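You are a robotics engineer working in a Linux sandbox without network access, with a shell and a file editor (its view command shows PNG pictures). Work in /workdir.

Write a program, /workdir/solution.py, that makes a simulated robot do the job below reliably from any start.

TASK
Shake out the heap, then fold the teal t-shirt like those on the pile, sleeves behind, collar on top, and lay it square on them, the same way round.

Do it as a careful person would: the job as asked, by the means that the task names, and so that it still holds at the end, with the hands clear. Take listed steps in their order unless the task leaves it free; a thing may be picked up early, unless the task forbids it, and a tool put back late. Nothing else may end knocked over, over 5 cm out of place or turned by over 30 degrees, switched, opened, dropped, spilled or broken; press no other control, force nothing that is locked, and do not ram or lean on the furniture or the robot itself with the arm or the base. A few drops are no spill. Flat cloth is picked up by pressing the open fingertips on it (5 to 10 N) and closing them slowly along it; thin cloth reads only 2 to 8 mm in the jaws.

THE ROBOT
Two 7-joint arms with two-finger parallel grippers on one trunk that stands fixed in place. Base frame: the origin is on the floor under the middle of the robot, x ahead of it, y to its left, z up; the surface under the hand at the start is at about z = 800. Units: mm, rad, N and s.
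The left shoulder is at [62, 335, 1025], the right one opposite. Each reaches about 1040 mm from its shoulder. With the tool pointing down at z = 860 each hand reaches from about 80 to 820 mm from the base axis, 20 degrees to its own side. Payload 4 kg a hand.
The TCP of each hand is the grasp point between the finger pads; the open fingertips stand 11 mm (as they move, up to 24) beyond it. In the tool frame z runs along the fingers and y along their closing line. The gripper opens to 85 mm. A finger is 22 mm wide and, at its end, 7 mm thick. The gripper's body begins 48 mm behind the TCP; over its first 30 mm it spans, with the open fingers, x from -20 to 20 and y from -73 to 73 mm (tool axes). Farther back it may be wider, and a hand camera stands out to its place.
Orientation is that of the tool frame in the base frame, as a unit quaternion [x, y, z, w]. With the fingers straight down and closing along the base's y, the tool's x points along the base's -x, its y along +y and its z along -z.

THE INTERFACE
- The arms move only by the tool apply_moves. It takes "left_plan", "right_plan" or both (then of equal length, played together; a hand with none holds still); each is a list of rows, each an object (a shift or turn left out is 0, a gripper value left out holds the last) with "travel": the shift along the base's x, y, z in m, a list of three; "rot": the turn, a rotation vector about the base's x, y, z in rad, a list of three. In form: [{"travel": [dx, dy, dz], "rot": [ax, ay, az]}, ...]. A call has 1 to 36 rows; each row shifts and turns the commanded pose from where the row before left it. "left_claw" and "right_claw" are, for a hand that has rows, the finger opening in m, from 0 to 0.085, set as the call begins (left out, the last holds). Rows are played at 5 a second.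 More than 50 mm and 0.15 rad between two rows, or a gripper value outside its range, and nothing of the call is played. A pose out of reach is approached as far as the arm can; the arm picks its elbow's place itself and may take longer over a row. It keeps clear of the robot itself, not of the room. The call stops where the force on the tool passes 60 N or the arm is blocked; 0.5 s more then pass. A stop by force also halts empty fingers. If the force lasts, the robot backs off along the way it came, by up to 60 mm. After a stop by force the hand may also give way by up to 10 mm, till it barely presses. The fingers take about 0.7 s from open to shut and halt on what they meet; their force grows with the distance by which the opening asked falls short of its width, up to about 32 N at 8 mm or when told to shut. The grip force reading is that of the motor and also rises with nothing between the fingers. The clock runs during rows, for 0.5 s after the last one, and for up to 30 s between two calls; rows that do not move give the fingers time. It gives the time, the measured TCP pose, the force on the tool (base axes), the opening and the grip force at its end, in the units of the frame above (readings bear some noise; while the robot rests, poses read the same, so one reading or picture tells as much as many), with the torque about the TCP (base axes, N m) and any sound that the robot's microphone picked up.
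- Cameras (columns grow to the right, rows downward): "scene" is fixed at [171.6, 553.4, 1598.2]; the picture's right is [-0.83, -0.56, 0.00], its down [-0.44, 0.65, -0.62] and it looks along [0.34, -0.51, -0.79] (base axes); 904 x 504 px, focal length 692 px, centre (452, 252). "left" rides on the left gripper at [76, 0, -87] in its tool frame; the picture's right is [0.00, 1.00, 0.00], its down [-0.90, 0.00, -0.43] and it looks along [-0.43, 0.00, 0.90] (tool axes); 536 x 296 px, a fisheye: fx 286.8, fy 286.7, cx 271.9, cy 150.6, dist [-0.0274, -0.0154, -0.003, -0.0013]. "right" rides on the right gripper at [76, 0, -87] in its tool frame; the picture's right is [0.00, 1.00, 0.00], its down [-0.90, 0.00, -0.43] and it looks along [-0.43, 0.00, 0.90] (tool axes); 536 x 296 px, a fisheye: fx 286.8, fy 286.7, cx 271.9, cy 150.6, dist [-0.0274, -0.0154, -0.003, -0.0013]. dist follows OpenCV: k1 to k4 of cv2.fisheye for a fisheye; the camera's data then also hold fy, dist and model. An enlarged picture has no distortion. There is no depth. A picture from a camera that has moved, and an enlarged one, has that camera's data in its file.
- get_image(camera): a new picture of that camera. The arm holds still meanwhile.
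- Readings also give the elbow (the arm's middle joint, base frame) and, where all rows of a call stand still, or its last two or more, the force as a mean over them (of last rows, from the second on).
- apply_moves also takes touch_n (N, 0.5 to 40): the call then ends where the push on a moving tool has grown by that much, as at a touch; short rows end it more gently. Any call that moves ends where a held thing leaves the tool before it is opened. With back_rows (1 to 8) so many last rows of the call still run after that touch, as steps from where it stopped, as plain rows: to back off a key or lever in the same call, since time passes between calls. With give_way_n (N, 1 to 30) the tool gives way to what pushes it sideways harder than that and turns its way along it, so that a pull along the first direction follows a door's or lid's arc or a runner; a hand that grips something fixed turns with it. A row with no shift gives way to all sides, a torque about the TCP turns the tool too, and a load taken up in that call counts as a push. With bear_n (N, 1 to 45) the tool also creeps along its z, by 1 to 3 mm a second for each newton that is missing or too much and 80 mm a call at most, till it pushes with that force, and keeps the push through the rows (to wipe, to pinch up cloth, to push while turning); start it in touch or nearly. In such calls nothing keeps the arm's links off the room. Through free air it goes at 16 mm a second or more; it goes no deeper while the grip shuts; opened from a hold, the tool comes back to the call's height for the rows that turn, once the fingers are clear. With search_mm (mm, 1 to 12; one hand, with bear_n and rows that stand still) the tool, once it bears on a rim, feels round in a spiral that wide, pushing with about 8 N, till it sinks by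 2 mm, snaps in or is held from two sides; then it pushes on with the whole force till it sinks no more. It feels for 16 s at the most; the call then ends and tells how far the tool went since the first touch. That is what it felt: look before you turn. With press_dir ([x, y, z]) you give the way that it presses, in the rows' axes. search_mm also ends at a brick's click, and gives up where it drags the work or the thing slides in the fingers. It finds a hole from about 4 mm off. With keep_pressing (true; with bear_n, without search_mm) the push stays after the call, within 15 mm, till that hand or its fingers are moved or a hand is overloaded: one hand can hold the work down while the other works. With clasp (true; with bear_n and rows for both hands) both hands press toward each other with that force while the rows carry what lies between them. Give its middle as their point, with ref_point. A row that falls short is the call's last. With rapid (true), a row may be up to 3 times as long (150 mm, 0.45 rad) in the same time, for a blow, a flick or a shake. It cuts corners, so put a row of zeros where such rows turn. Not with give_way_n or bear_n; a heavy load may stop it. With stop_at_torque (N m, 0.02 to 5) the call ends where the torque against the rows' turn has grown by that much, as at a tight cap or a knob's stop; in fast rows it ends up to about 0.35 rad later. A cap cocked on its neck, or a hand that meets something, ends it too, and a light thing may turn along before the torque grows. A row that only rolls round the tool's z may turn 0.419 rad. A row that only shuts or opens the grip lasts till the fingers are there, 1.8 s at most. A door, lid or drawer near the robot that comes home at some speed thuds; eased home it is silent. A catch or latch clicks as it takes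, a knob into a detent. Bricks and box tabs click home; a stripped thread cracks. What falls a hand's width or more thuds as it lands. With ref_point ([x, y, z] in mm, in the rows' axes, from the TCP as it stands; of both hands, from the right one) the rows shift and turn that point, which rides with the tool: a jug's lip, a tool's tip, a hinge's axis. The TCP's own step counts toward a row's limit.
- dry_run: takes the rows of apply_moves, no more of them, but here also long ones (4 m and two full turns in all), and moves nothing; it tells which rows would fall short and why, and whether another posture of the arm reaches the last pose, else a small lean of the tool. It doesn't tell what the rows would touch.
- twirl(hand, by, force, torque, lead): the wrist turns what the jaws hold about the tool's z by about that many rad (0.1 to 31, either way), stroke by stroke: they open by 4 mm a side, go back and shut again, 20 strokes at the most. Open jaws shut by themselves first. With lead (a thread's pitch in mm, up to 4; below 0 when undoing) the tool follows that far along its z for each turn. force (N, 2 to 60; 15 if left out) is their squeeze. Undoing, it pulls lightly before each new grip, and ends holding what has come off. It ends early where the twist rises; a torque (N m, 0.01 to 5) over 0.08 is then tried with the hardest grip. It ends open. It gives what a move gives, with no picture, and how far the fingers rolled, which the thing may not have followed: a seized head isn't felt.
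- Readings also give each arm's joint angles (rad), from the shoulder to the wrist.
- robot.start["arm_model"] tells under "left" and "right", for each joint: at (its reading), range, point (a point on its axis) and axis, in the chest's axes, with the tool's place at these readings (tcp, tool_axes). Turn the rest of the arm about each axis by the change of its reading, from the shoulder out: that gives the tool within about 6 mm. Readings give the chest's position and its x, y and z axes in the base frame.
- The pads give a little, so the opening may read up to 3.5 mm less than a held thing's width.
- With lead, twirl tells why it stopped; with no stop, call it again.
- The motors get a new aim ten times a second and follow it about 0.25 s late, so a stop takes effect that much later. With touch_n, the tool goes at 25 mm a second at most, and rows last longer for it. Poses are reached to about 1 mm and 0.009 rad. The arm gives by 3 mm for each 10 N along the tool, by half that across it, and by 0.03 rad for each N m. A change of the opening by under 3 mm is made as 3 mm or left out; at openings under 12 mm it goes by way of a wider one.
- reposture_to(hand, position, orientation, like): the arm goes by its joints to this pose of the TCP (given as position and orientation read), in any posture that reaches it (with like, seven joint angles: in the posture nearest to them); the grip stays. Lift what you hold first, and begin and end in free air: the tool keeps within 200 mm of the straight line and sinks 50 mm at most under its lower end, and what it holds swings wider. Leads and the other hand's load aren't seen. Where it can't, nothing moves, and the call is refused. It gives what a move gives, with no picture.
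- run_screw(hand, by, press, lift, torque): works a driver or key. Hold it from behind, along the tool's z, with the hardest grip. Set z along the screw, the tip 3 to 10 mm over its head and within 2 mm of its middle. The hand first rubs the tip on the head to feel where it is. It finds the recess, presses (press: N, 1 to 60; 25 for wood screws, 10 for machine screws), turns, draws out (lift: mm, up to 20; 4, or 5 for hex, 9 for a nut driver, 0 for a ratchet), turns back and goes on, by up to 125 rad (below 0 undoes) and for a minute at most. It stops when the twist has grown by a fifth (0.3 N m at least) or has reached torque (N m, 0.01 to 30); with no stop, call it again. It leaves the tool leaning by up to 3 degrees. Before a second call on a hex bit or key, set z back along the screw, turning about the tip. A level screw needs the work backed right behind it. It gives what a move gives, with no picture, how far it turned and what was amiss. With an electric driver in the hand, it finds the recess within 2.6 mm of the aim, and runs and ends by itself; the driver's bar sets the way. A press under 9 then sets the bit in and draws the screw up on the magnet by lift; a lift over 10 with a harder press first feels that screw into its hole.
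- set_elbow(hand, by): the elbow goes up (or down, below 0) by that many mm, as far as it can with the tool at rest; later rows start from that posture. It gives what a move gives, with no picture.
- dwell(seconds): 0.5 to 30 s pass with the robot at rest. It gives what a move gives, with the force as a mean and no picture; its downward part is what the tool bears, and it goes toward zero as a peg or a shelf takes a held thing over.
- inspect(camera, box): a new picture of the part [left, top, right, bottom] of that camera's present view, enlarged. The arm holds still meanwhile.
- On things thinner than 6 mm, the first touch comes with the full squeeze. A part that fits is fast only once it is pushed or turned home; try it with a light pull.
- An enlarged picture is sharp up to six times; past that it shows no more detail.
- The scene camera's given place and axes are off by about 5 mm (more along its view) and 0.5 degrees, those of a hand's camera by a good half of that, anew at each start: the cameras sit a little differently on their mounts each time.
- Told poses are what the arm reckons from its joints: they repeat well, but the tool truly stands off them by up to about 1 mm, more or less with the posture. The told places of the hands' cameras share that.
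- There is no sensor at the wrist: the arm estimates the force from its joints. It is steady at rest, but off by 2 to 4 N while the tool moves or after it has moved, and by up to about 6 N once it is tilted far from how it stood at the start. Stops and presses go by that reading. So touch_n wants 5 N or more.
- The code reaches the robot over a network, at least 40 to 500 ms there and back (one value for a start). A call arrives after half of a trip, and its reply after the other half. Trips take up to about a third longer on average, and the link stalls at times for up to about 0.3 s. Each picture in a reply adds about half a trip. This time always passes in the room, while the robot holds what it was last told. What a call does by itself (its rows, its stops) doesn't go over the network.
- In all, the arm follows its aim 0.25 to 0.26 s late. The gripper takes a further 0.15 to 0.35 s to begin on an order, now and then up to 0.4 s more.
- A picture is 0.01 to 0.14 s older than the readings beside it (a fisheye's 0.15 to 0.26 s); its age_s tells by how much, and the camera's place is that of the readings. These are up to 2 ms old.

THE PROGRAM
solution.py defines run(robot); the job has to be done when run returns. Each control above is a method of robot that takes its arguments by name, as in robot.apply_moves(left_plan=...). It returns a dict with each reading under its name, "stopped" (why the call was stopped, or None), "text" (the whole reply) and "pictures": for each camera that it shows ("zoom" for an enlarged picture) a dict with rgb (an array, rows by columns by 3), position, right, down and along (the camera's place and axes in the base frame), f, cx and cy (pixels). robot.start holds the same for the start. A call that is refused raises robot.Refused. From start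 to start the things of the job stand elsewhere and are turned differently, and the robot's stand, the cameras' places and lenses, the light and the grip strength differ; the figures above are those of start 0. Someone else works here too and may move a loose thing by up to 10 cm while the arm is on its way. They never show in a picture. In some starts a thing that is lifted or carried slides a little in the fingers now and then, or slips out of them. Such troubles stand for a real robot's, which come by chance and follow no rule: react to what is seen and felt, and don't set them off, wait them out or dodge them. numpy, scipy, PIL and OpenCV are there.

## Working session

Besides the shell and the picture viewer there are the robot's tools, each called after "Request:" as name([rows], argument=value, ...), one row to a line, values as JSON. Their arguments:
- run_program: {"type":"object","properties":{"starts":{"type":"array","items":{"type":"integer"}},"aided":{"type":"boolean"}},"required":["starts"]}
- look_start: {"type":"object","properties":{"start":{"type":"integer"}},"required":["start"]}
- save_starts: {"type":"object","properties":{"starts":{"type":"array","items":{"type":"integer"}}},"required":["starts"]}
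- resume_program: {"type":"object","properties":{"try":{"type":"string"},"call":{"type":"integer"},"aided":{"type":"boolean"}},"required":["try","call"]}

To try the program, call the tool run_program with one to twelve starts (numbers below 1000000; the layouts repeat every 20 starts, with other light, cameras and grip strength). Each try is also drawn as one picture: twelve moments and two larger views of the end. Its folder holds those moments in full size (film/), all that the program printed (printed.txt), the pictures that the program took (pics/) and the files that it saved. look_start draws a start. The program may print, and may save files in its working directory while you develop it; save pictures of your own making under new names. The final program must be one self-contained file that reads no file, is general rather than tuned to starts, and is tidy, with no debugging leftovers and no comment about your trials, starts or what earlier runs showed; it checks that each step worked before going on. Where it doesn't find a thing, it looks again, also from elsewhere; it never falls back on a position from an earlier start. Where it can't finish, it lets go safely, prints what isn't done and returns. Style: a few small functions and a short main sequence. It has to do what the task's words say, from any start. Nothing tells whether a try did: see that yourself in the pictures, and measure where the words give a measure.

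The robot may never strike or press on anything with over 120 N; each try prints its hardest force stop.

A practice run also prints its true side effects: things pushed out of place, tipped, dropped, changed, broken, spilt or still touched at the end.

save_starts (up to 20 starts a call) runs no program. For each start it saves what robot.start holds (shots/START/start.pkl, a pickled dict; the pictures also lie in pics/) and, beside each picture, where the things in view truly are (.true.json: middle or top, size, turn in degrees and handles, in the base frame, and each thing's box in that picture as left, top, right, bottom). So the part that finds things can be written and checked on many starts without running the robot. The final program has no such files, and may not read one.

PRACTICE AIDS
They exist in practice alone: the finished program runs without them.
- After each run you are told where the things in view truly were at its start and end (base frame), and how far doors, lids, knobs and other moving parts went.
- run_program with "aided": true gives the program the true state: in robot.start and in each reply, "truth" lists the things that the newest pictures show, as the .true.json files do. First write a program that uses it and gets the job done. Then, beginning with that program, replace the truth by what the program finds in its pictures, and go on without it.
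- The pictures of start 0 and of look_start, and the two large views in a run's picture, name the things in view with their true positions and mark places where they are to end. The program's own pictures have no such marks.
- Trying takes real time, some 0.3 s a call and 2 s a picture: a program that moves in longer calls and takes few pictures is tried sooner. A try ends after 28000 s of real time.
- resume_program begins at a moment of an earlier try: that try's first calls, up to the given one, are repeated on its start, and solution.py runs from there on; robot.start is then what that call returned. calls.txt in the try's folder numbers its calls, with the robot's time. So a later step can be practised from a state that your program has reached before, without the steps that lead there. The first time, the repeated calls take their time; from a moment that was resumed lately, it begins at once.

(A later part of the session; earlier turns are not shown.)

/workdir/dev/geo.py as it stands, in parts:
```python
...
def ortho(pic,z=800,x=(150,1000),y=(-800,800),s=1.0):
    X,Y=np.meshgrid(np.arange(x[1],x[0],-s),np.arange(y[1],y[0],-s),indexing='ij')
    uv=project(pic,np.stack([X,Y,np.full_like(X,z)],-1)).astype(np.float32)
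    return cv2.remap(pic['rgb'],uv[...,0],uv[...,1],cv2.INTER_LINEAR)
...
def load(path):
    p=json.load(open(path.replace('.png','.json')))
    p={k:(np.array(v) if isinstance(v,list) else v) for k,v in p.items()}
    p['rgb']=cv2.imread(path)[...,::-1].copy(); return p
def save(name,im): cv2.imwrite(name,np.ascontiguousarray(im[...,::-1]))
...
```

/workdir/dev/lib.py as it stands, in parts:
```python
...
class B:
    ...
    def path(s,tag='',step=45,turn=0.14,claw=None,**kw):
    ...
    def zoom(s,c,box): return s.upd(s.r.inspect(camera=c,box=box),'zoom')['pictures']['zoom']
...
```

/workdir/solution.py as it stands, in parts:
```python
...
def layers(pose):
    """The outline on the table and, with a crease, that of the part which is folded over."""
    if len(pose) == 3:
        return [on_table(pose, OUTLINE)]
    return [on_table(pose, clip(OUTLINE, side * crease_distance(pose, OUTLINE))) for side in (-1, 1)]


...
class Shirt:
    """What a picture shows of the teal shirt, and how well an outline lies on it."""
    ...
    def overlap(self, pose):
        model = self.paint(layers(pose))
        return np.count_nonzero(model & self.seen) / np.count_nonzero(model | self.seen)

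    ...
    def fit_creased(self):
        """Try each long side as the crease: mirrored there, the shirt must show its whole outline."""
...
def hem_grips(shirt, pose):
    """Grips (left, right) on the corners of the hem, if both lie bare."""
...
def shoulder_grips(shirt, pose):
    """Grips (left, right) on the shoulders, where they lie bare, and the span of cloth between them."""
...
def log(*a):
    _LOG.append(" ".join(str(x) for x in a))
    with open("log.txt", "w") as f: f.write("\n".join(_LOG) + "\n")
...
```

View /workdir/pics/v.png

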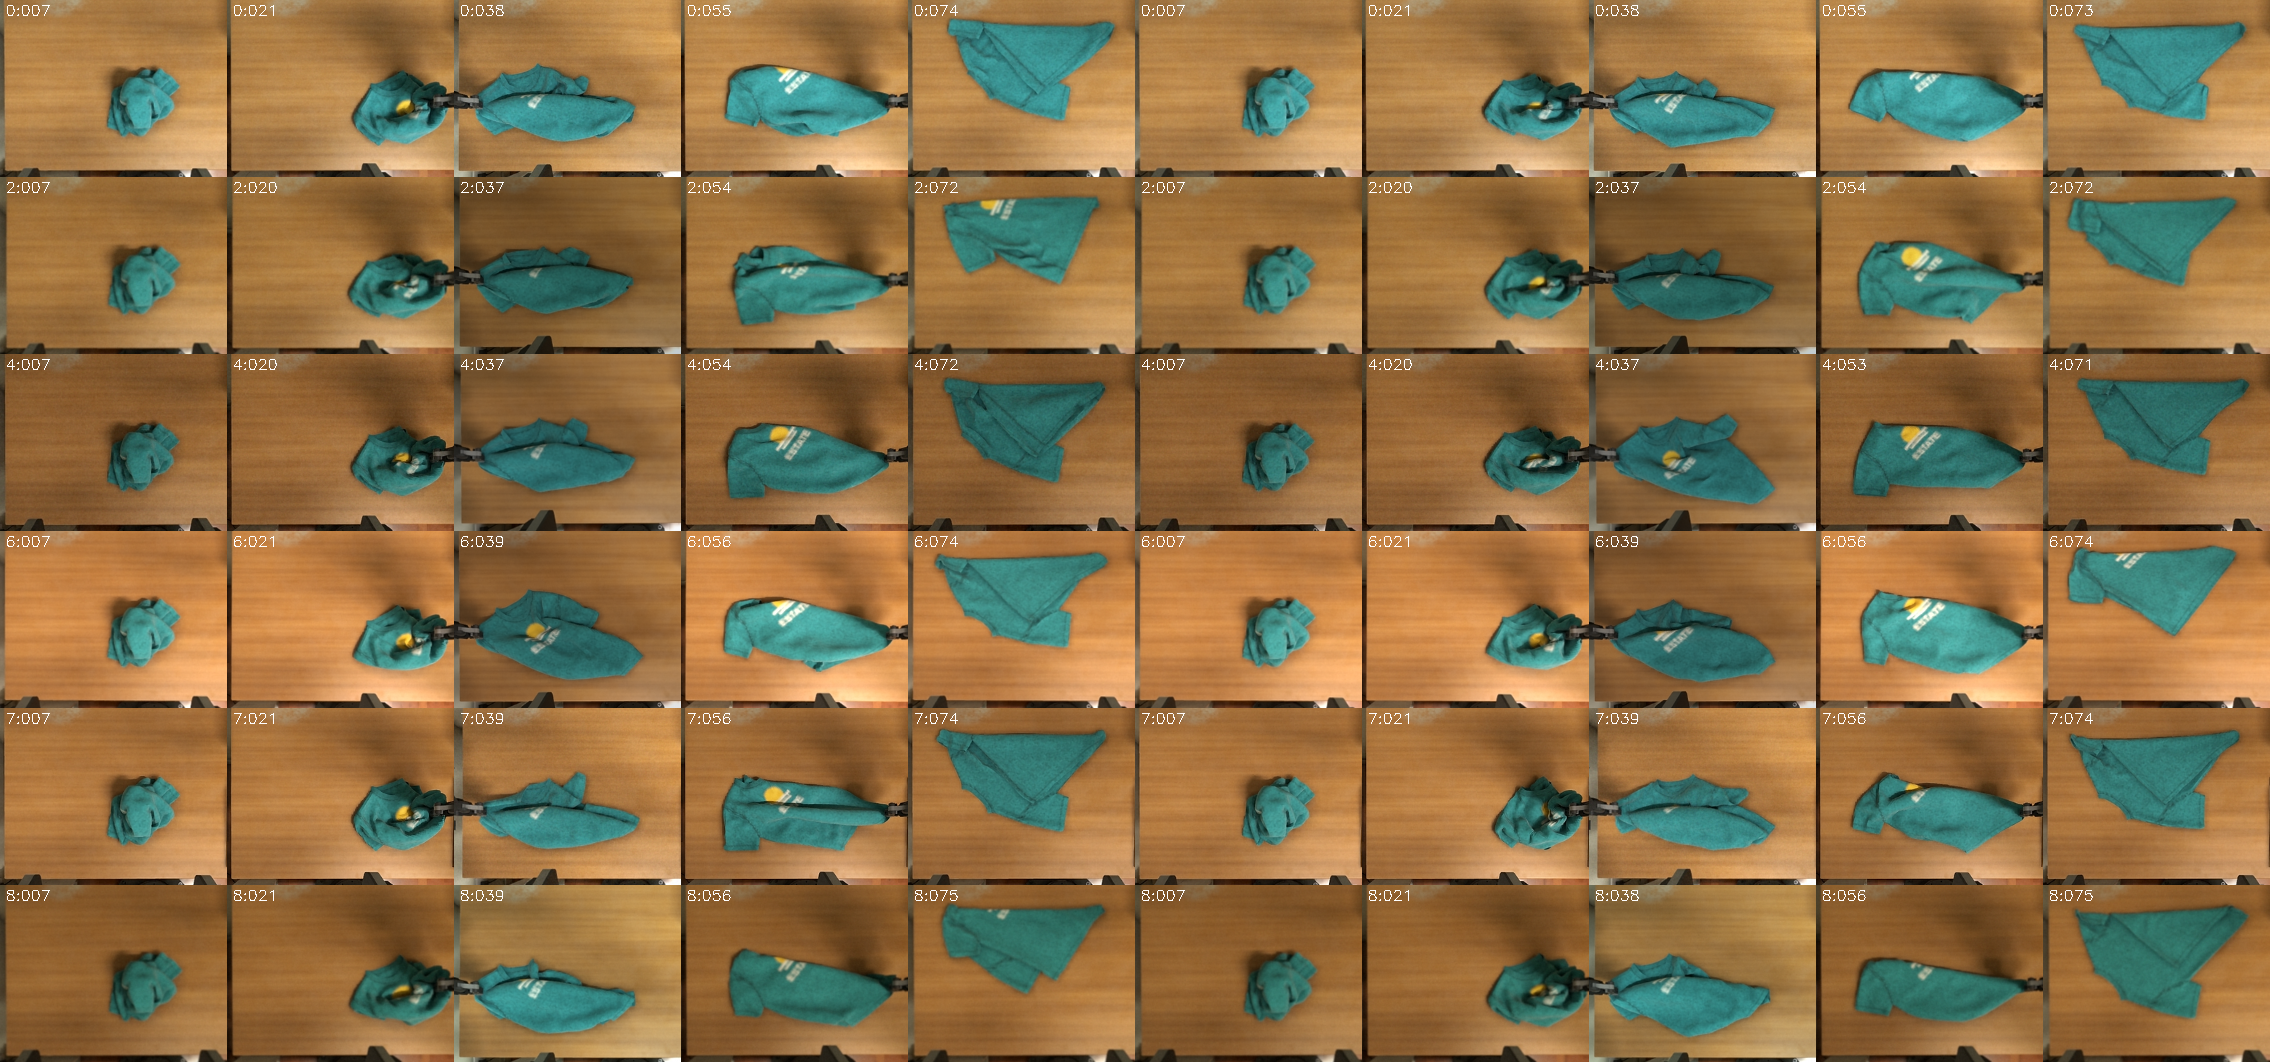

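```bash
cd /workdir && grep -n "inspect" -A1 runs/012_start11/log.txt | head -20 | cut -c1-330; grep -n "inspect" -A1 runs/010_start2/log.txt | head -12 | cut -c1-330; cat dev/t5.py; grep -n "inspect" runs/012_start11/calls.txt | head -5; grep -A1 "look<lay_flat" runs/012_start16/log.txt | grep TRUTH | sed -n 3p
```

```text
8:#5 t=17.4 w=29 inspect picture<look L[389, 231, 1310, 25, 0, 0] f[0, -2, 1] o85.3 R[380, -250, 1179, 25, 0, 0] f[1, 1, 1] o85.3  
9-   TRUTH {'own_corners': [[563.0, 146.0, 801.0], [491.0, 137.0, 801.0], [435.0, 239.0, 801.0], [539.0, 64.0, 801.0]], 'neck': [400.0, 163.0, 805.0], 'lies_open': 0.2, 'top_z': 911.0, 'corners': [[385.0, 185.0, 802.0], [555.0, 42.0, 804.0], [585.0, 90.0, 804.0], [436.0, 258.0, 808.0]]}
--
31:#17 t=49.3 w=476 inspect picture<shake_out L[390, 381, 1249, 25, 0, 0] f[0, -1, 0] o85.3 R[480, -81, 875, 0, 0, 0] f[0, 1, 0] o4.3  
32-   TRUTH {'own_corners': [[464.0, 112.0, 841.0], [399.0, 55.0, 814.0], [469.0, 63.0, 801.0], [549.0, 121.0, 808.0]], 'neck': [457.0, 110.0, 814.0], 'lies_open': 0.22, 'top_z': 894.0, 'corners': [[346.0, -22.0, 802.0], [475.0, -92.0, 864.0], [556.0, 128.0, 826.0], [445.0, 125.0, 824.0]]}
--
56:#30 t=74.7 w=771 inspect picture<shake_out L[481, 538, 876, 0, 0, 0] f[0, -1, 1] o2.4 R[390, 80, 1251, 25, 0, 0] f[1, 2, 1] o85.3  
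57-   TRUTH {'own_corners': [[448.0, 362.0, 802.0], [479.0, 80.0, 802.0], [512.0, 141.0, 811.0], [476.0, 539.0, 877.0]], 'neck': [514.0, 335.0, 801.0], 'lies_open': 0.41, 'top_z': 896.0, 'corners': [[456.0, 539.0, 871.0], [474.0, 78.0, 812.0], [571.0, 147.0, 813.0], [500.0, 539.0, 886.0]]}
--
81:#43 t=98.4 w=997 inspect picture<shake_out L[390, 380, 1250, 25, 0, 0] f[0, -2, 1] o84.8 R[481, -80, 875, 0, 0, 0] f[0, 0, 1] o3.2  
82-   TRUTH {'own_corners': [[380.0, 146.0, 802.0], [471.0, -80.0, 876.0], [555.0, 145.0, 801.0], [421.0, 372.0, 803.0]], 'neck': [464.0, 220.0, 804.0], 'lies_open': 0.5, 'top_z': 894.0, 'corners': [[450.0, -75.0, 868.0], [503.0, -80.0, 883.0], [523.0, 346.0, 805.0], [410.0, 370.0, 802.0]]}
--
106:#56 t=125.0 w=1251 inspect picture<shake_out L[482, 538, 876, 0, 0, 0] f[1, -1, -1] o2.4 R[390, 80, 1251, 25, 0, 0] f[0, 1, 0] o85.3  
107-   TRUTH {'own_corners': [[516.0, 245.0, 806.0], [408.0, 124.0, 801.0], [485.0, 126.0, 801.0], [488.0, 539.0, 876.0]], 'neck': [481.0, 361.0, 802.0], 'lies_open': 0.46, 'top_z': 891.0, 'corners': [[365.0, 108.0, 810.0], [552.0, 116.0, 807.0], [508.0, 538.0, 862.0], [455.0, 538.0, 872.0]]}
--
131:#69 t=148.7 w=1530 inspect picture<shake_out L[389, 381, 1250, 25, 0, 0] f[-1, 0, 2] o85.3 R[481, -80, 875, 0, 0, 0] f[0, 1, 0] o3.2  
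132-   TRUTH {'own_corners': [[493.0, 128.0, 802.0], [497.0, -97.0, 862.0], [492.0, 79.0, 801.0], [413.0, 358.0, 806.0]], 'neck': [558.0, 229.0, 802.0], 'lies_open': 0.45, 'top_z': 893.0, 'corners': [[454.0, -87.0, 878.0], [507.0, -96.0, 866.0], [602.0, 263.0, 802.0], [397.0, 355.0, 809.0]]}
--
156:#82 t=171.9 w=1754 inspect picture<shake_out L[480, 541, 874, 0, 0, 0] f[-1, 0, -2] o2.4 R[390, 80, 1250, 25, 0, 0] f[0, 2, 0] o85.3  
157-   TRUTH {'own_corners': [[454.0, 294.0, 802.0], [413.0, 102.0, 802.0], [507.0, 124.0, 801.0], [485.0, 541.0, 877.0]], 'neck': [545.0, 342.0, 801.0], 'lies_open': 0.47, 'top_z': 890.0, 'corners': [[344.0, 127.0, 818.0], [536.0, 111.0, 808.0], [505.0, 536.0, 859.0], [454.0, 541.0, 869.0]]}
8:#5 t=20.9 w=24 inspect picture<look L[390, 231, 1310, 25, 0, 0] f[0, 1, 0] o85.3 R[420, -250, 1179, 25, 0, 0] f[1, 0, -1] o85.3  
9-   TRUTH {'own_corners': [[411.0, 155.0, 801.0], [483.0, 163.0, 801.0], [539.0, 61.0, 801.0], [435.0, 236.0, 801.0]], 'neck': [574.0, 137.0, 805.0], 'lies_open': 0.21, 'top_z': 911.0, 'corners': [[389.0, 210.0, 804.0], [538.0, 42.0, 808.0], [589.0, 115.0, 802.0], [419.0, 259.0, 804.0]]}
--
28:#15 t=42.5 w=475 inspect picture<shake_out L[390, 382, 1249, 25, 0, 0] f[-1, 2, 1] o85.3 R[480, -10, 850, 0, 0, 0] f[1, -1, -1] o8.5  
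29-   TRUTH {'own_corners': [[422.0, 2.0, 802.0], [459.0, 47.0, 813.0], [557.0, 88.0, 801.0], [401.0, 137.0, 801.0]], 'neck': [556.0, 108.0, 819.0], 'lies_open': 0.25, 'top_z': 892.0, 'corners': [[427.0, -21.0, 829.0], [539.0, -27.0, 848.0], [552.0, 160.0, 802.0], [421.0, 200.0, 805.0]]}
--
53:#28 t=68.7 w=876 inspect picture<shake_out L[481, 468, 850, 0, 0, 0] f[-1, 0, 0] o2.4 R[390, 80, 1250, 25, 0, 0] f[1, 0, -2] o85.3  
54-   TRUTH {'own_corners': [[419.0, 220.0, 801.0], [486.0, 59.0, 802.0], [557.0, 181.0, 818.0], [413.0, 438.0, 802.0]], 'neck': [575.0, 366.0, 813.0], 'lies_open': 0.41, 'top_z': 863.0, 'corners': [[394.0, 440.0, 802.0], [474.0, 44.0, 809.0], [494.0, 46.0, 820.0], [507.0, 470.0, 845.0]]}
--
78:#41 t=93.0 w=1207 inspect picture<shake_out L[389, 381, 1250, 25, 0, 0] f[0, 1, 0] o85.3 R[480, -10, 849, 0, 0, 0] f[0, 1, 0] o3.1  
79-   TRUTH {'own_corners': [[448.0, 76.0, 802.0], [480.0, -18.0, 838.0], [457.0, 264.0, 801.0], [369.0, 404.0, 802.0]], 'neck': [564.0, 402.0, 813.0], 'lies_open': 0.49, 'top_z': 865.0, 'corners': [[359.0, 400.0, 802.0], [447.0, -2.0, 831.0], [500.0, -10.0, 840.0], [564.0, 402.0, 813.0]]}
--
import sys,glob,os,json,time; sys.path.insert(0,'dev'); sys.path.insert(0,'.')
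from geo import load,save,ortho
from fake import Fake
from solution import *
import solution
solution.log=lambda *a: solution._LOG.append("")
solution.P["cap"]=1e9
T=[]
for n in sys.argv[2:]:
    s_,i=n.split(':'); f=f'runs/{sys.argv[1]}_start{s_}/pics/{i}_zoom.png'
    s=Shirt(load(f)); pose=s.fit_flat(); flat=s.overlap(pose); cp=s.fit_creased(); fit=s.overlap(cp)
    hem,hold=open_grips(s,pose)
    sc=300/640; v=ortho(load(f),805,x=(260,860),y=(-90,550),s=1/sc).copy()
    q=lambda p:(int((550-p[1])*sc),int((860-p[0])*sc))
    for L in layers(pose if flat>0.87 else cp): cv2.polylines(v,[np.array([q(p) for p in L])],True,(255,255,0),1)
    use=hem and (not hold or s.face_up and lands_on_face(s,hem))
    g=hem if use else hold[0] if hold else []
    for (p,d),c in zip(g,[(255,0,0),(255,255,255)]): cv2.line(v,q(p-20*d),q(p+20*d),c,2)
    arms=Arms(Fake(1)); arms.unwind(); msg=''
    try:
        if use: pinch_pair(arms,g,0); shake_and_lay(arms,450); msg='H'+str(lands_on_face(s,hem))
        elif hold: spread(arms,*hold); msg=f'S{hold[1]:.0f}'
        arms.reach(LOOKOUT)
    except Trouble as e: msg=str(e)
    cv2.putText(v,f'{n} {fit:.2f} {flat:.2f} {int(s.face_up)} {msg}',(3,270),0,0.45,(255,255,255),1); T.append(v)
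while len(T)%6: T.append(T[0]*0)
save('pics/v.png',np.vstack([np.hstack(T[i:i+6]) for i in range(0,len(T),6)]))
5:5 17.4 s inspect
17:17 49.3 s inspect
30:30 74.7 s inspect
43:43 98.4 s inspect
56:56 125.1 s inspect
```

```bash
cd /workdir && cat > dev/t9.py <<'EOF'
import sys,glob,os,re,pickle; sys.path.insert(0,'dev'); sys.path.insert(0,'.')
from geo import load,save,ortho
import numpy as np, cv2
from solution import Shirt
D=[]
for d in sorted(glob.glob('runs/007_*')+glob.glob('runs/01[0-9]_*')):
    L=open(d+'/log.txt').read().split('\n'); fs=sorted(glob.glob(d+'/pics/*zoom.png')); k=-1; seq=[]
    for i,l in enumerate(L):
        if l.startswith('#') and ' inspect ' in l:
            k+=1
            if 'shake_out' in l.split(' L[')[0] and 'TRUTH' in L[i+1] and k<len(fs):
                m=re.search(r'L(\[.*?\]) f.*? o([\d.]+) R(\[.*?\]) f.*? o([\d.]+)',l)
                h=np.array(eval(m[1]) if float(m[2])<30 else eval(m[3]),float)[:3]
                T=eval(L[i+1].split('TRUTH')[1])
                try: s=Shirt(load(fs[k]))
                except Exception as e: continue
                nxt=None
                for j in range(i+2,min(i+40,len(L))):
                    if re.match(r'S(PAN|\d) ',L[j]): nxt=L[j]; break
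                D.append(dict(d=d,f=fs[k],h=h,c=np.array(T['own_corners']+[T['neck']]),edge=s.edge,pts=s.points,mid=s.middle,area=s.area,nxt=nxt))
pickle.dump(D,open('pics/drags.pkl','wb')); print(len(D))
last=None
for x in D:
    if x['d']!=last: print('\n'+x['d'][5:],end=' '); last=x['d']
    dh=np.linalg.norm(x['c']-x['h'],axis=1); far=x['edge'][np.argmax(np.linalg.norm(x['edge']-x['h'][:2],axis=1))]
    df=np.linalg.norm(x['c'][:,:2]-far,axis=1)
    nm='HhsSn'
    print(f"[{nm[dh.argmin()]}{dh.min():.0f}>{nm[df.argmin()]}{df.min():.0f} {x['nxt'].split()[1] if x['nxt'] else ''}]",end=' ')
EOF
python3 dev/t9.py
```

```text
302

007_start0 [H71>S96 1] [S92>h43 2] [h6>n25 1] [n52>H31 2] [H59>n40 1] [n32>h4 2] [h18>n22 1] [n24>h12 2] 
007_start1 [h64>S13 1] [S4>h10 2] 
007_start10 [H72>S90 1] [S61>h30 2] [h3>S11 1] [S6>h74 2] [S14>s10 1] [s10>H50 2] [S12>h22 1] [h15>S1 2] [S9>h57 1] [h51>n101 2] 
007_start11 [h70>S9 1] [S10>h20 2] 
007_start2 [H70>S86 1] [S74>h29 2] [h58>S9 1] [S24>h75 2] [h54>S6 1] [S17>h78 2] [h70>S11 1] [S22>h79 2] [h58>S18 1] [S21>h61 2] [h65>S26 1] [S29>h10 2] [S16>h11 1] [h7>S26 2] [S1>s2 1] [s4>S31 2] 
007_start3 [h72>S16 1] [S4>h10 2] 
007_start4 [H67>S91 1] [S67>h7 2] [h17>S10 1] [S12>s66 2] [S2>s21 1] [s22>S16 2] [S19>s11 1] [s11>S23 2] 
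007_start5 [h73>S12 1] [S6>h1 2] 
007_start6 [H76>S93 1] [S72>h6 2] [h16>S9 1] [S11>h43 2] 
007_start7 [H71>S89 1] [S78>h14 2] [h42>S2 1] [S6>h58 2] 
007_start8 [H60>S83 1] [S72>h24 2] [h19>S9 1] [S9>s21 2] 
007_start9 [h79>S94 1] [S89>h35 2] 
010_start0 [H66>S85 207] [S76>h13 424] [h13>S10 451] [h32>S6 459] [S2>s16 433] [s38>S9 432] 
010_start1 [h76>S11 188] [S9>h35 425] [h35>S16 439] 
010_start11 [h75>S12 220] [S12>h7 470] [h4>S13 471] [S22>s11 451] [s16>S9 401] [s62>H5 415] [H11>n39 436] [s4>H77 438] [H69>n7 442] 
010_start13 [h73>S14 220] [S9>h3 455] [h4>S3 478] [S24>s9 464] [s6>S3 456] 
010_start14 [h73>S6 194] [S3>h39 436] [h37>S2 446] [S25>s12 449] [s17>H6 473] 
010_start2 [h71>S90 218] [S88>h16 416] [h14>n32 426] [S10>h38 425] [h22>S55 426] [S12>h5 461] [h6>S9 473] 
010_start3 [h78>S9 236] [S8>h9 462] [h7>S6 459] [h23>S23 452] [S18>h26 437] [h23>n105 431] [S76>h7 ] 
010_start4 [h75>S94 211] [S89>h46 422] [h45>S3 448] [h47>S22 417] [S21>h17 440] [S28>s3 443] [s10>S15 446] 
010_start5 [h79>S10 230] [S9>h28 441] [h31>S8 451] [h26>S18 459] [S14>h51 424] [h45>S1 457] [S7>h37 453] 
010_start6 [h80>S84 211] [S67>h5 448] [h5>S21 455] [h39>S8 448] [S9>h9 460] [S23>h61 438] 
010_start7 [h73>S83 203] [S54>h8 436] [h3>S8 463] [h4>S2 467] [S2>h15 478] 
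010_start8 [H66>S83 216] [S70>h35 426] [h30>n38 438] 
011_start0 [h77>S89 218] [S82>h6 438] [h3>S8 482] 
011_start1 [h74>S15 225] [S14>h34 433] [h30>S8 443] 
011_start11 [h77>S13 220] [S14>h67 409] [h51>S4 421] [S10>s14 418] [s16>S5 425] [S10>s40 425] [s28>H6 402] 
011_start13 [h78>S11 217] [S9>s32 394] [s44>S1 397] [h24>n44 439] [S76>h12 412] [h13>S9 443] [S8>s75 411] 
011_start14 [h69>S10 169] [S9>h78 429] [h60>S5 436] [S16>s12 449] [s19>S14 446] 
011_start2 [h73>S82 213] [S75>h6 435] [h5>S47 455] [S11>s49 403] [s48>S11 375] 
011_start3 [h76>S11 229] [S12>h59 412] [h44>S5 426] [h34>n25 432] [n23>h51 437] [h51>S62 438] [S66>h42 424] 
011_start4 [h78>S87 215] [S77>h5 447] [h9>S6 480] 
011_start5 [h67>S13 215] [S13>h2 468] [h2>S1 485] 
011_start6 [h78>S81 213] [S55>h3 443] [h5>n90 448] 
011_start7 [h71>S51 190] [S43>h4 439] [h5>S9 474] 
011_start8 [H69>S86 208] [S75>h11 426] [h18>S8 468] [h42>S8 410] [S7>h76 430] 
012_start10 [h74>S88 212] [S80>h14 411] [h15>S6 450] [S9>h22 447] [h21>S9 454] [S10>h8 458] [n84>H9 320] [H3>s13 478] 
012_start11 [s162>S5 220] [S5>h9 453] [h10>S5 450] [S6>h34 446] [h27>S5 440] [S6>h26 448] [H84>S2 247] [S2>h4 478] [n31>h92 249] 
012_start12 [h91>n39 247] [n65>H45 407] [H50>n84 447] [n64>H47 438] [H55>n100 423] [n93>H13 435] [S93>h53 351] [h37>n56 424] [S68>h4 454] [h4>S11 475] 
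012_start13 [h157>S9 228] [S4>h6 457] [h9>S9 463] [S4>h10 467] [h12>S8 467] [n91>H8 314] [H11>s89 459] [s81>H11 452] [H10>s66 ] 
012_start15 [h87>S89 245] [S79>h9 407] [h8>S111 422] [S94>h10 404] [h4>S78 430] [S76>h6 431] [s81>S70 265] [S62>h6 450] [h9>S9 474] 
012_start16 [s152>S4 218] [S8>h1 457] [h2>S11 470] [S13>h4 479] [S36>H5 292] [H10>s57 447] [s97>H2 454] [H7>s83 465] [H128>n73 224] 
012_start17 [s153>h22 193] [h8>H40 319] [S55>s9 379] [s13>H7 430] [H17>s12 463] [s18>H7 472] [s28>S9 315] [S11>h5 457] 
012_start18 [s153>S10 204] [S9>h1 456] [h15>n58 438] [n40>h6 421] [h9>S3 443] [S5>h19 440] [s29>H25 323] [H24>s7 435] [s3>S25 436] [S27>s13 427] 
012_start19 [h100>n39 249] [n48>H7 446] [H6>n66 458] [s102>H9 456] [H6>s6 466] [n168>h5 236] [h6>S36 438] [S37>h60 372] [h54>S11 417] [S11>s28 419] [s26>S17 425] 
012_start2 [h111>n19 232] [n36>H4 446] [H10>s3 474] [n116>h7 282] [h16>S6 472] [S7>h4 484] 
012_start3 [h119>S12 226] [S9>h9 455] [h5>n39 429] [n19>h9 421] [h19>n85 427] [n73>h6 427] [s96>S3 231] [S3>h9 456] [h9>n96 442] [S113>h7 395] [h8>n48 413] [n53>h9 440] [H74>n44 286] 
012_start9 [h99>n26 ] [s112>H61 367] [H45>s70 400] [n118>H52 350] [H40>s58 417] [n72>H46 415] [H42>n59 425] [H128>n3 356] [n16>H95 401] [H103>n10 400] [n16>H97 420] [H101>n18 431] 
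```

```bash
cd /workdir && cat > dev/t10.py <<'EOF'
import sys,glob,os,re,pickle; sys.path.insert(0,'dev'); sys.path.insert(0,'.')
from geo import load,save,ortho
import numpy as np, cv2
from solution import *
import solution
solution.log=lambda *a: None
D=[]
for d in sorted(glob.glob('runs/007_*')+glob.glob('runs/01[0-9]_*')):
    L=open(d+'/log.txt').read().split('\n'); fs=sorted(glob.glob(d+'/pics/*zoom.png')); k=-1; prev=''
    for i,l in enumerate(L):
        if l.startswith('#') and ' inspect ' in l:
            k+=1; who=l.split(' L[')[0]
            if 'look' in who and 'shake_out' in prev and 'TRUTH' in L[i+1] and k<len(fs):
                T=eval(L[i+1].split('TRUTH')[1])
                try: s=Shirt(load(fs[k]))
                except Exception as e: continue
                cp=s.fit_creased()
                D.append(dict(d=d,f=fs[k],c=np.array(T['own_corners']+[T['neck']]),s=s,cp=cp,fit=s.overlap(cp)))
            prev=who
pickle.dump(D,open('pics/laid.pkl','wb')); print(len(D))
EOF
python3 dev/t10.py
cat > dev/t11.py <<'EOF'
import sys,glob,os,re,pickle; sys.path.insert(0,'dev'); sys.path.insert(0,'.')
from geo import load,save,ortho
from solution import *
import solution
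solution.log=lambda *a: None
D=pickle.load(open('pics/laid.pkl','rb')); T=[]; good=0
for x in D:
    s,cp=x['s'],x['cp']
    hem,sh=hem_grips(s,cp),shoulder_grips(s,cp)
    if x['fit']>0.9 and sh: good+=1; continue
    sc=0.36; v=ortho(load(x['f']),805,x=(330,800),y=(-70,540),s=1/sc).copy()
    q=lambda p:(int((540-p[1])*sc),int((800-p[0])*sc))
    for Lr in layers(cp): cv2.polylines(v,[np.array([q(p) for p in Lr])],True,(255,255,0),1)
    for c,n in zip(x['c'],'HhsSn'): cv2.putText(v,n,(q(c)[0]-5,q(c)[1]+5),0,0.5,(255,255,255) if n!='n' else (255,0,0),2)
    cv2.putText(v,f"{x['d'][6:8]}/{x['d'][14:]} {x['fit']:.2f} {s.area/1000:.0f} {'HEM' if hem else ''}",(3,165),0,0.45,(0,0,0),1); T.append(v)
print(good,len(T))
while len(T)%8: T.append(T[0]*0)
save('pics/v.png',np.vstack([np.hstack(T[i:i+8]) for i in range(0,len(T),8)]))
EOF
python3 dev/t11.py
```

```text
97
43 54
```

View /workdir/pics/v.png

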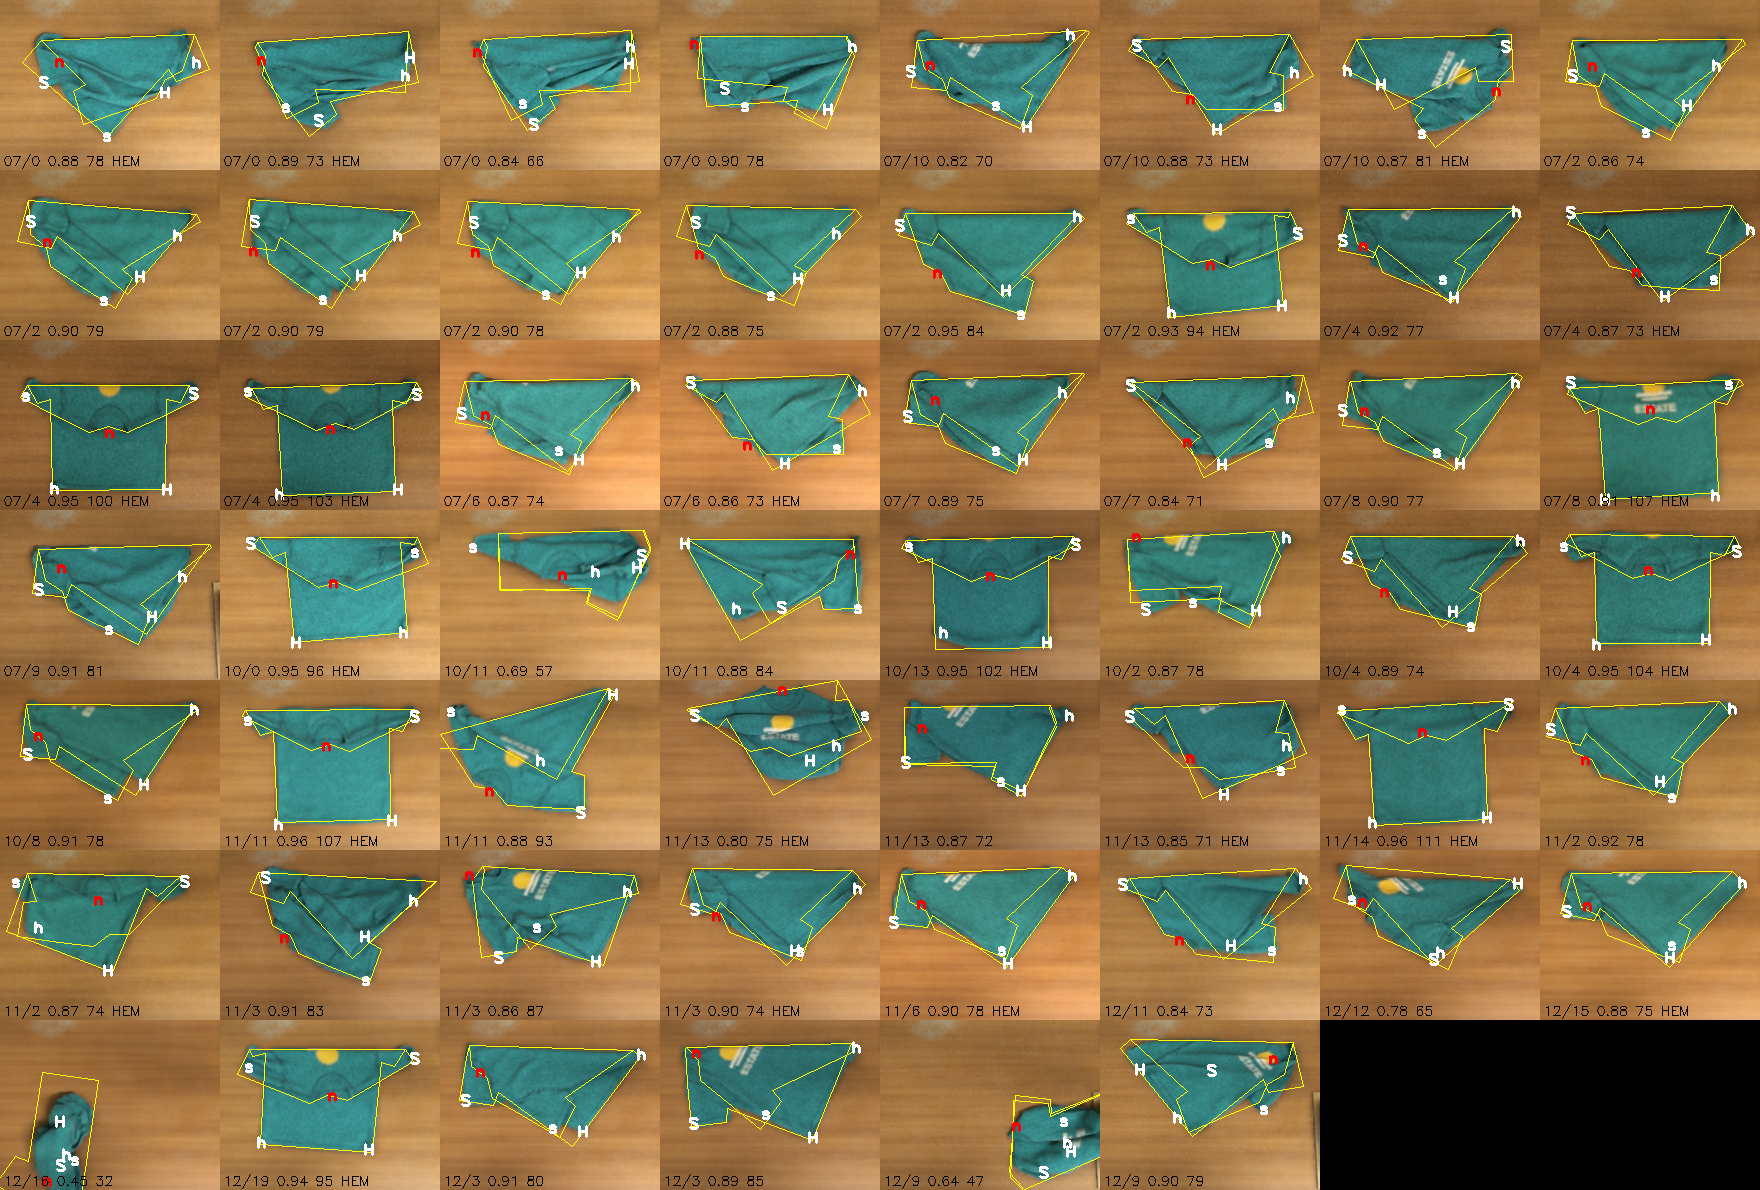

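```bash
cd /workdir && grep -n "REFUSED" -B22 -A6 runs/012_start2/log.txt | head -60 | cut -c1-300; echo; grep -n "TROUBLE" -B10 runs/012_start19/log.txt | head -14 | cut -c1-420; echo; grep -n "OP hem" -A6 runs/012_start17/log.txt runs/012_start2/log.txt | cut -c1-300
```

```text
225-      q [0.6, 0.2, -0.3, 2.3, 0.8, 0.4, -1.2] [0.5, 1.1, -0.2, 0.5, 0.2, 1.4, -0.2]
226-#114 t=287.6 w=2883 apply_m set_down<pinch L[362, 54, 811, 24, -11, -25] f[-1, 1, 1] o40.5 R[677, 55, 808, 7, 3, 23] f[0, 1, 1] o40.5  
227-      q [1.5, 0.5, 0.8, 2.4, 1.2, -0.2, -1.6] [0.5, 1.1, -0.2, 0.7, 0.2, 1.2, -0.2]
228-#115 t=289.4 w=2919 apply_m set_down<pinch L[362, 53, 806, 24, -11, -25] f[-1, -1, 6] o40.8 R[677, 55, 804, 7, 4, 23] f[-1, 2, 7] o40.8  
229-      q [1.5, 0.6, 0.9, 2.4, 1.1, -0.3, -1.6] [0.5, 1.1, -0.2, 0.7, 0.2, 1.2, -0.2]
230-#116 t=290.8 w=2956 apply_m shut_on_cloth<pinch L[363, 53, 808, 24, -11, -25] f[0, 1, 6] o3.1 R[677, 57, 806, 8, 3, 23] f[0, 3, 7] o4.1  
231-      q [1.5, 0.6, 0.9, 2.4, 1.1, -0.3, -1.6] [0.5, 1.1, -0.2, 0.7, 0.2, 1.2, -0.3]
232-OP spread 308 3.1 4.1
233-#117 t=298.2 w=3148 apply_m carry_pair<hoist L[439, 384, 1298, 18, 3, -115] f[0, 1, 1] o3.1 R[439, 75, 1293, 20, 22, -68] f[0, 1, 0] o3.7  
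234-      q [1.3, 0.1, 1.6, 1.0, 3.0, -1.8, -0.9] [1.0, 0.3, 0.4, 0.8, -0.2, 1.6, -1.9]
235-#118 t=304.4 w=3306 apply_m shake<spread L[439, 384, 1298, 18, 3, -116] f[-1, 1, 0] o3.1 R[440, 75, 1292, 20, 22, -68] f[0, 1, 0] o3.7  
236-      q [1.2, 0.2, 1.8, 1.0, 2.8, -1.9, -0.7] [1.0, 0.3, 0.4, 0.8, -0.2, 1.6, -1.9]
237-#119 t=309.4 w=3443 apply_m carry_pair<spread L[372, 419, 1170, 25, 7, -26] f[1, 0, 0] o3.1 R[678, 419, 1170, 48, 59, 22] f[-2, 2, -1] o3.7  
238-      q [1.2, 0.6, 2.6, 1.8, 2.4, -1.7, -1.4] [0.9, 0.9, 0.0, 0.7, -0.1, 0.2, -0.4]
239-#120 t=313.3 w=3538 apply_m carry_pair<spread L[371, 61, 808, 20, -17, -26] f[0, 1, 3] o2.7 R[678, 61, 809, 8, 6, 23] f[3, -1, -1] o3.7  
240-      q [1.6, 1.4, 1.9, 2.4, 1.5, -1.7, -1.8] [0.6, 1.1, 0.0, 0.8, -0.1, 1.1, -0.1]
241-#121 t=315.1 w=3565 apply_m let_go<spread L[371, 60, 809, 19, -17, -26] f[-1, 0, 3] o40.1 R[679, 60, 808, 8, 5, 23] f[3, -1, -1] o39.4  
242-      q [1.6, 1.4, 1.9, 2.4, 1.5, -1.7, -1.8] [0.6, 1.1, 0.1, 0.8, -0.1, 1.1, -0.1]
243-#122 t=316.2 w=3576 apply_m let_go<spread L[371, 61, 878, 19, -17, -26] f[0, 0, 0] o40.1 R[679, 60, 878, 10, 6, 23] f[2, 0, -1] o39.4  
244-      q [1.6, 1.3, 2.1, 2.4, 1.7, -1.7, -1.9] [0.6, 1.0, 0.1, 0.7, -0.1, 1.2, -0.1]
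245-#123 t=319.5 w=3581 apply_m reach<withdraw L[390, 229, 1310, 25, 0, 0] f[0, 1, 1] o85.3 R[381, -249, 1180, 25, 0, 0] f[0, 0, -1] o85.3  
246-      q [1.7, 0.5, 2.5, 1.1, 2.5, -2.0, -2.8] [0.5, -0.3, 0.0, 1.7, 0.2, 1.3, -0.5]
247:REFUSED reposture_to it found no way there; nothing moved
248-TROUBLE 320 it found no way there; nothing moved
249-#125 t=321.8 w=3585 apply_m let_go<put_down L[390, 229, 1310, 25, 0, 0] f[1, 1, 1] o36.0 R[379, -250, 1180, 25, 0, 0] f[1, 0, -1] o36.0  
250-      q [1.7, 0.5, 2.5, 1.1, 2.5, -2.0, -2.8] [0.5, -0.3, 0.0, 1.7, 0.2, 1.3, -0.5]
251-#126 t=323.2 w=3587 apply_m let_go<put_down L[390, 229, 1310, 19, -6, 0] f[0, 0, 2] o36.0 R[380, -249, 1181, 0, 0, 0] f[1, 2, -1] o36.0  
252-      q [1.6, 0.4, 2.3, 1.1, 2.5, -2.0, -2.8] [0.4, 0.0, 0.2, 1.3, -0.0, 1.8, -0.2]
253-#127 t=324.9 w=3588 apply_m reach<withdraw L[390, 230, 1310, 25, 0, 0] f[-1, 1, 1] o85.3 R[380, -250, 1180, 25, 0, 0] f[-1, 1, 0] o85.3  
254-      q [1.7, 0.5, 2.5, 1.1, 2.5, -2.0, -2.8] [0.6, -0.3, 0.1, 1.7, 0.2, 1.4, -0.5]
255:REFUSED reposture_to it found no way there; nothing moved
256-TROUBLE 325 it found no way there; nothing moved
257-#129 t=326.4 w=3591 apply_m let_go<put_down L[390, 230, 1311, 25, 0, 0] f[0, 0, 1] o36.4 R[380, -250, 1180, 25, 0, 0] f[-1, 1, 0] o36.4  
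258-      q [1.7, 0.5, 2.5, 1.1, 2.5, -1.9, -2.8] [0.6, -0.3, 0.1, 1.7, 0.2, 1.4, -0.5]
259-#130 t=327.8 w=3592 apply_m let_go<put_down L[390, 230, 1311, 19, -6, 0] f[-1, 0, 0] o36.4 R[380, -251, 1180, 0, 0, 0] f[0, 1, 0] o36.4  
260-      q [1.6, 0.4, 2.3, 1.1, 2.5, -2.0, -2.8] [0.5, 0.0, 0.3, 1.3, -0.0, 1.8, -0.2]
261-#131 t=329.4 w=3594 apply_m reach<withdraw L[390, 230, 1310, 25, 0, 0] f[-1, 0, 1] o84.7 R[380, -249, 1180, 25, 0, 0] f[0, 2, -1] o84.7  
262-      q [1.7, 0.5, 2.5, 1.1, 2.5, -2.0, -2.8] [0.6, -0.3, 0.1, 1.7, 0.2, 1.4, -0.5]
263:REFUSED reposture_to it found no way there; nothing moved
264-TROUBLE 329 it found no way there; nothing moved
265-#133 t=331.1 w=3597 apply_m let_go<put_down L[390, 230, 1310, 25, 0, 0] f[-1, 0, 1] o36.0 R[380, -249, 1180, 25, 0, 0] f[0, 2, -1] o36.4  
266-      q [1.7, 0.5, 2.5, 1.1, 2.5, -2.0, -2.8] [0.6, -0.3, 0.1, 1.7, 0.2, 1.4, -0.5]
267-#134 t=332.5 w=3598 apply_m let_go<put_down L[391, 231, 1310, 19, -6, 0] f[0, 1, 0] o36.4 R[380, -250, 1181, 0, 0, 0] f[1, -1, -1] o36.4  
268-      q [1.6, 0.4, 2.3, 1.1, 2.5, -2.0, -2.8] [0.6, 0.0, 0.3, 1.3, -0.0, 1.8, -0.2]
269-#135 t=334.1 w=3600 apply_m reach<withdraw L[390, 230, 1310, 25, 0, 0] f[0, 2, 0] o85.3 R[380, -249, 1179, 25, 0, 0] f[1, 2, 0] o84.7  
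270-      q [1.7, 0.5, 2.5, 1.1, 2.5, -2.0, -2.8] [0.6, -0.3, 0.1, 1.7, 0.2, 1.4, -0.5]
271:REFUSED reposture_to it found no way there; nothing moved
272-TROUBLE 334 it found no way there; nothing moved
273-#137 t=335.8 w=3602 apply_m let_go<put_down L[390, 230, 1310, 25, 0, 0] f[0, 2, 0] o36.0 R[380, -249, 1180, 25, 0, 0] f[1, 2, 0] o36.4  
274-      q [1.7, 0.5, 2.5, 1.1, 2.5, -2.0, -2.8] [0.6, -0.3, 0.1, 1.7, 0.2, 1.4, -0.5]
275-#138 t=337.2 w=3604 apply_m let_go<put_down L[390, 230, 1310, 19, -6, 0] f[-1, 0, 1] o36.0 R[381, -250, 1179, 0, 0, 0] f[0, 2, -2] o36.4  
276-      q [1.6, 0.4, 2.3, 1.1, 2.5, -2.0, -2.8] [0.6, 0.0, 0.3, 1.3, -0.0, 1.8, -0.2]
277-#139 t=338.9 w=3606 apply_m reach<withdraw L[390, 230, 1310, 25, 0, 0] f[0, 0, 1] o85.3 R[379, -250, 1181, 25, 0, 0] f[1, 1, -1] o85.3  

184-#94 t=213.6 w=2055 apply_m reach<withdraw L[390, 230, 1309, 25, 0, 0] f[-1, -1, 3] o85.2 R[380, -250, 1180, 25, 0, 0] f[0, -1, 2] o85.2  
185-      q [-1.4, -0.4, -0.8, 1.1, -0.6, 1.9, 0.3] [0.2, -0.3, -0.1, 1.7, 0.1, 1.3, -0.3]
186-#95 t=218.6 w=2062 repostu unwind<withdraw L[390, 231, 1310, 25, 0, 0] f[-3, 0, 2] o85.2 R[380, -251, 1180, 25, 0, 0] f[0, 1, 1] o85.2  
187-      q [0.2, -0.1, -0.2, 1.1, 0.1, 1.7, -0.4] [0.2, -0.3, -0.1, 1.7, 0.1, 1.3, -0.3]
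188-#97 t=219.7 w=2067 inspect picture<look L[390, 231, 1310, 25, 0, 0] f[-3, 0, 2] o85.2 R[380, -251, 1180, 25, 0, 0] f[0, 1, 1] o85.2  
189-   TRUTH {'own_corners': [[717.0, 393.0, 805.0], [430.0, 426.0, 802.0], [294.0, 108.0, 808.0], [680.0, 90.0, 801.0]], 'neck': [524.0, 21.0, 803.0], 'lies_open': 0.89, 'top_z': 825.0, 'corners': [[294.0, 108.0, 808.0], [707.0, 58.0, 819.0], [716.0, 394.0, 815.0], [430.0, 426.0, 802.0]]}
190-FIT 131152 True 0.905 [527.  93. 264.]
191-OP hem [[712.0, 389.0], [432.0, 419.0]]
192-#98 t=223.1 w=2075 apply_m reach<set_down L[711, 389, 889, 0, 0, -53] f[-1, 0, 0] o40.4 R[437, 393, 910, 26, 19, 26] f[-1, 1, 1] o40.4  
193-      q [-0.2, 1.0, -0.2, 0.8, 0.2, 1.4, 0.9] [1.2, 1.0, -0.1, 0.8, 0.5, 0.9, -1.0]
194:TROUBLE 223 the right hand fell short

runs/012_start17/log.txt:216:OP hem [[693.0, 404.0], [403.0, 402.0]]
runs/012_start17/log.txt-217-#111 t=235.1 w=2525 apply_m reach<set_down L[693, 403, 890, 0, 0, -38] f[1, 0, 2] o40.0 R[411, 409, 894, 19, 17, 43] f[0, 0, 0] o39.7  
runs/012_start17/log.txt-218-      q [-0.3, 0.9, -0.4, 0.9, 0.3, 1.4, 0.6] [1.2, 1.1, -0.2, 0.6, 0.4, 1.1, -0.6]
runs/012_start17/log.txt-219-#112 t=236.3 w=2532 apply_m set_down<pinch L[694, 404, 807, 0, 0, -38] f[0, 1, 1] o40.0 R[411, 409, 812, 19, 18, 43] f[0, -1, 3] o39.7  
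runs/012_start17/log.txt-220-      q [-0.3, 1.0, -0.4, 1.0, 0.3, 1.2, 0.6] [1.2, 1.2, -0.2, 0.7, 0.5, 0.9, -0.7]
runs/012_start17/log.txt-221-#113 t=238.1 w=2564 apply_m set_down<pinch L[694, 404, 802, 0, 0, -38] f[-1, 0, 7] o40.3 R[411, 409, 806, 19, 18, 43] f[-1, -2, 6] o40.0  
runs/012_start17/log.txt-222-      q [-0.3, 1.0, -0.4, 1.0, 0.3, 1.2, 0.6] [1.2, 1.2, -0.2, 0.7, 0.5, 0.9, -0.7]
--
runs/012_start2/log.txt:141:OP hem [[667.0, 415.0], [397.0, 405.0]]
runs/012_start2/log.txt-142-#72 t=174.3 w=1573 apply_m reach<set_down L[668, 415, 890, 0, 0, -35] f[-1, 1, -1] o39.4 R[403, 411, 896, 24, 17, 34] f[0, 0, 0] o40.5  
runs/012_start2/log.txt-143-      q [-0.4, 0.9, -0.6, 1.0, 0.4, 1.3, 0.5] [1.2, 1.1, -0.2, 0.7, 0.5, 1.0, -0.8]
runs/012_start2/log.txt-144-#73 t=176.7 w=1585 apply_m set_down<pinch L[667, 416, 808, 0, 0, -35] f[-1, 0, 1] o39.4 R[404, 411, 812, 25, 17, 34] f[0, 1, 0] o40.5  
runs/012_start2/log.txt-145-      q [-0.4, 1.0, -0.6, 1.1, 0.5, 1.2, 0.4] [1.2, 1.1, -0.2, 0.8, 0.6, 0.9, -1.0]
runs/012_start2/log.txt-146-#74 t=178.5 w=1600 apply_m set_down<pinch L[667, 416, 802, 0, 0, -35] f[-2, 1, 7] o40.1 R[405, 411, 808, 25, 17, 34] f[-1, -1, 7] o40.8  
runs/012_start2/log.txt-147-      q [-0.4, 1.0, -0.6, 1.1, 0.5, 1.2, 0.4] [1.2, 1.2, -0.2, 0.8, 0.7, 0.9, -1.0]
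```

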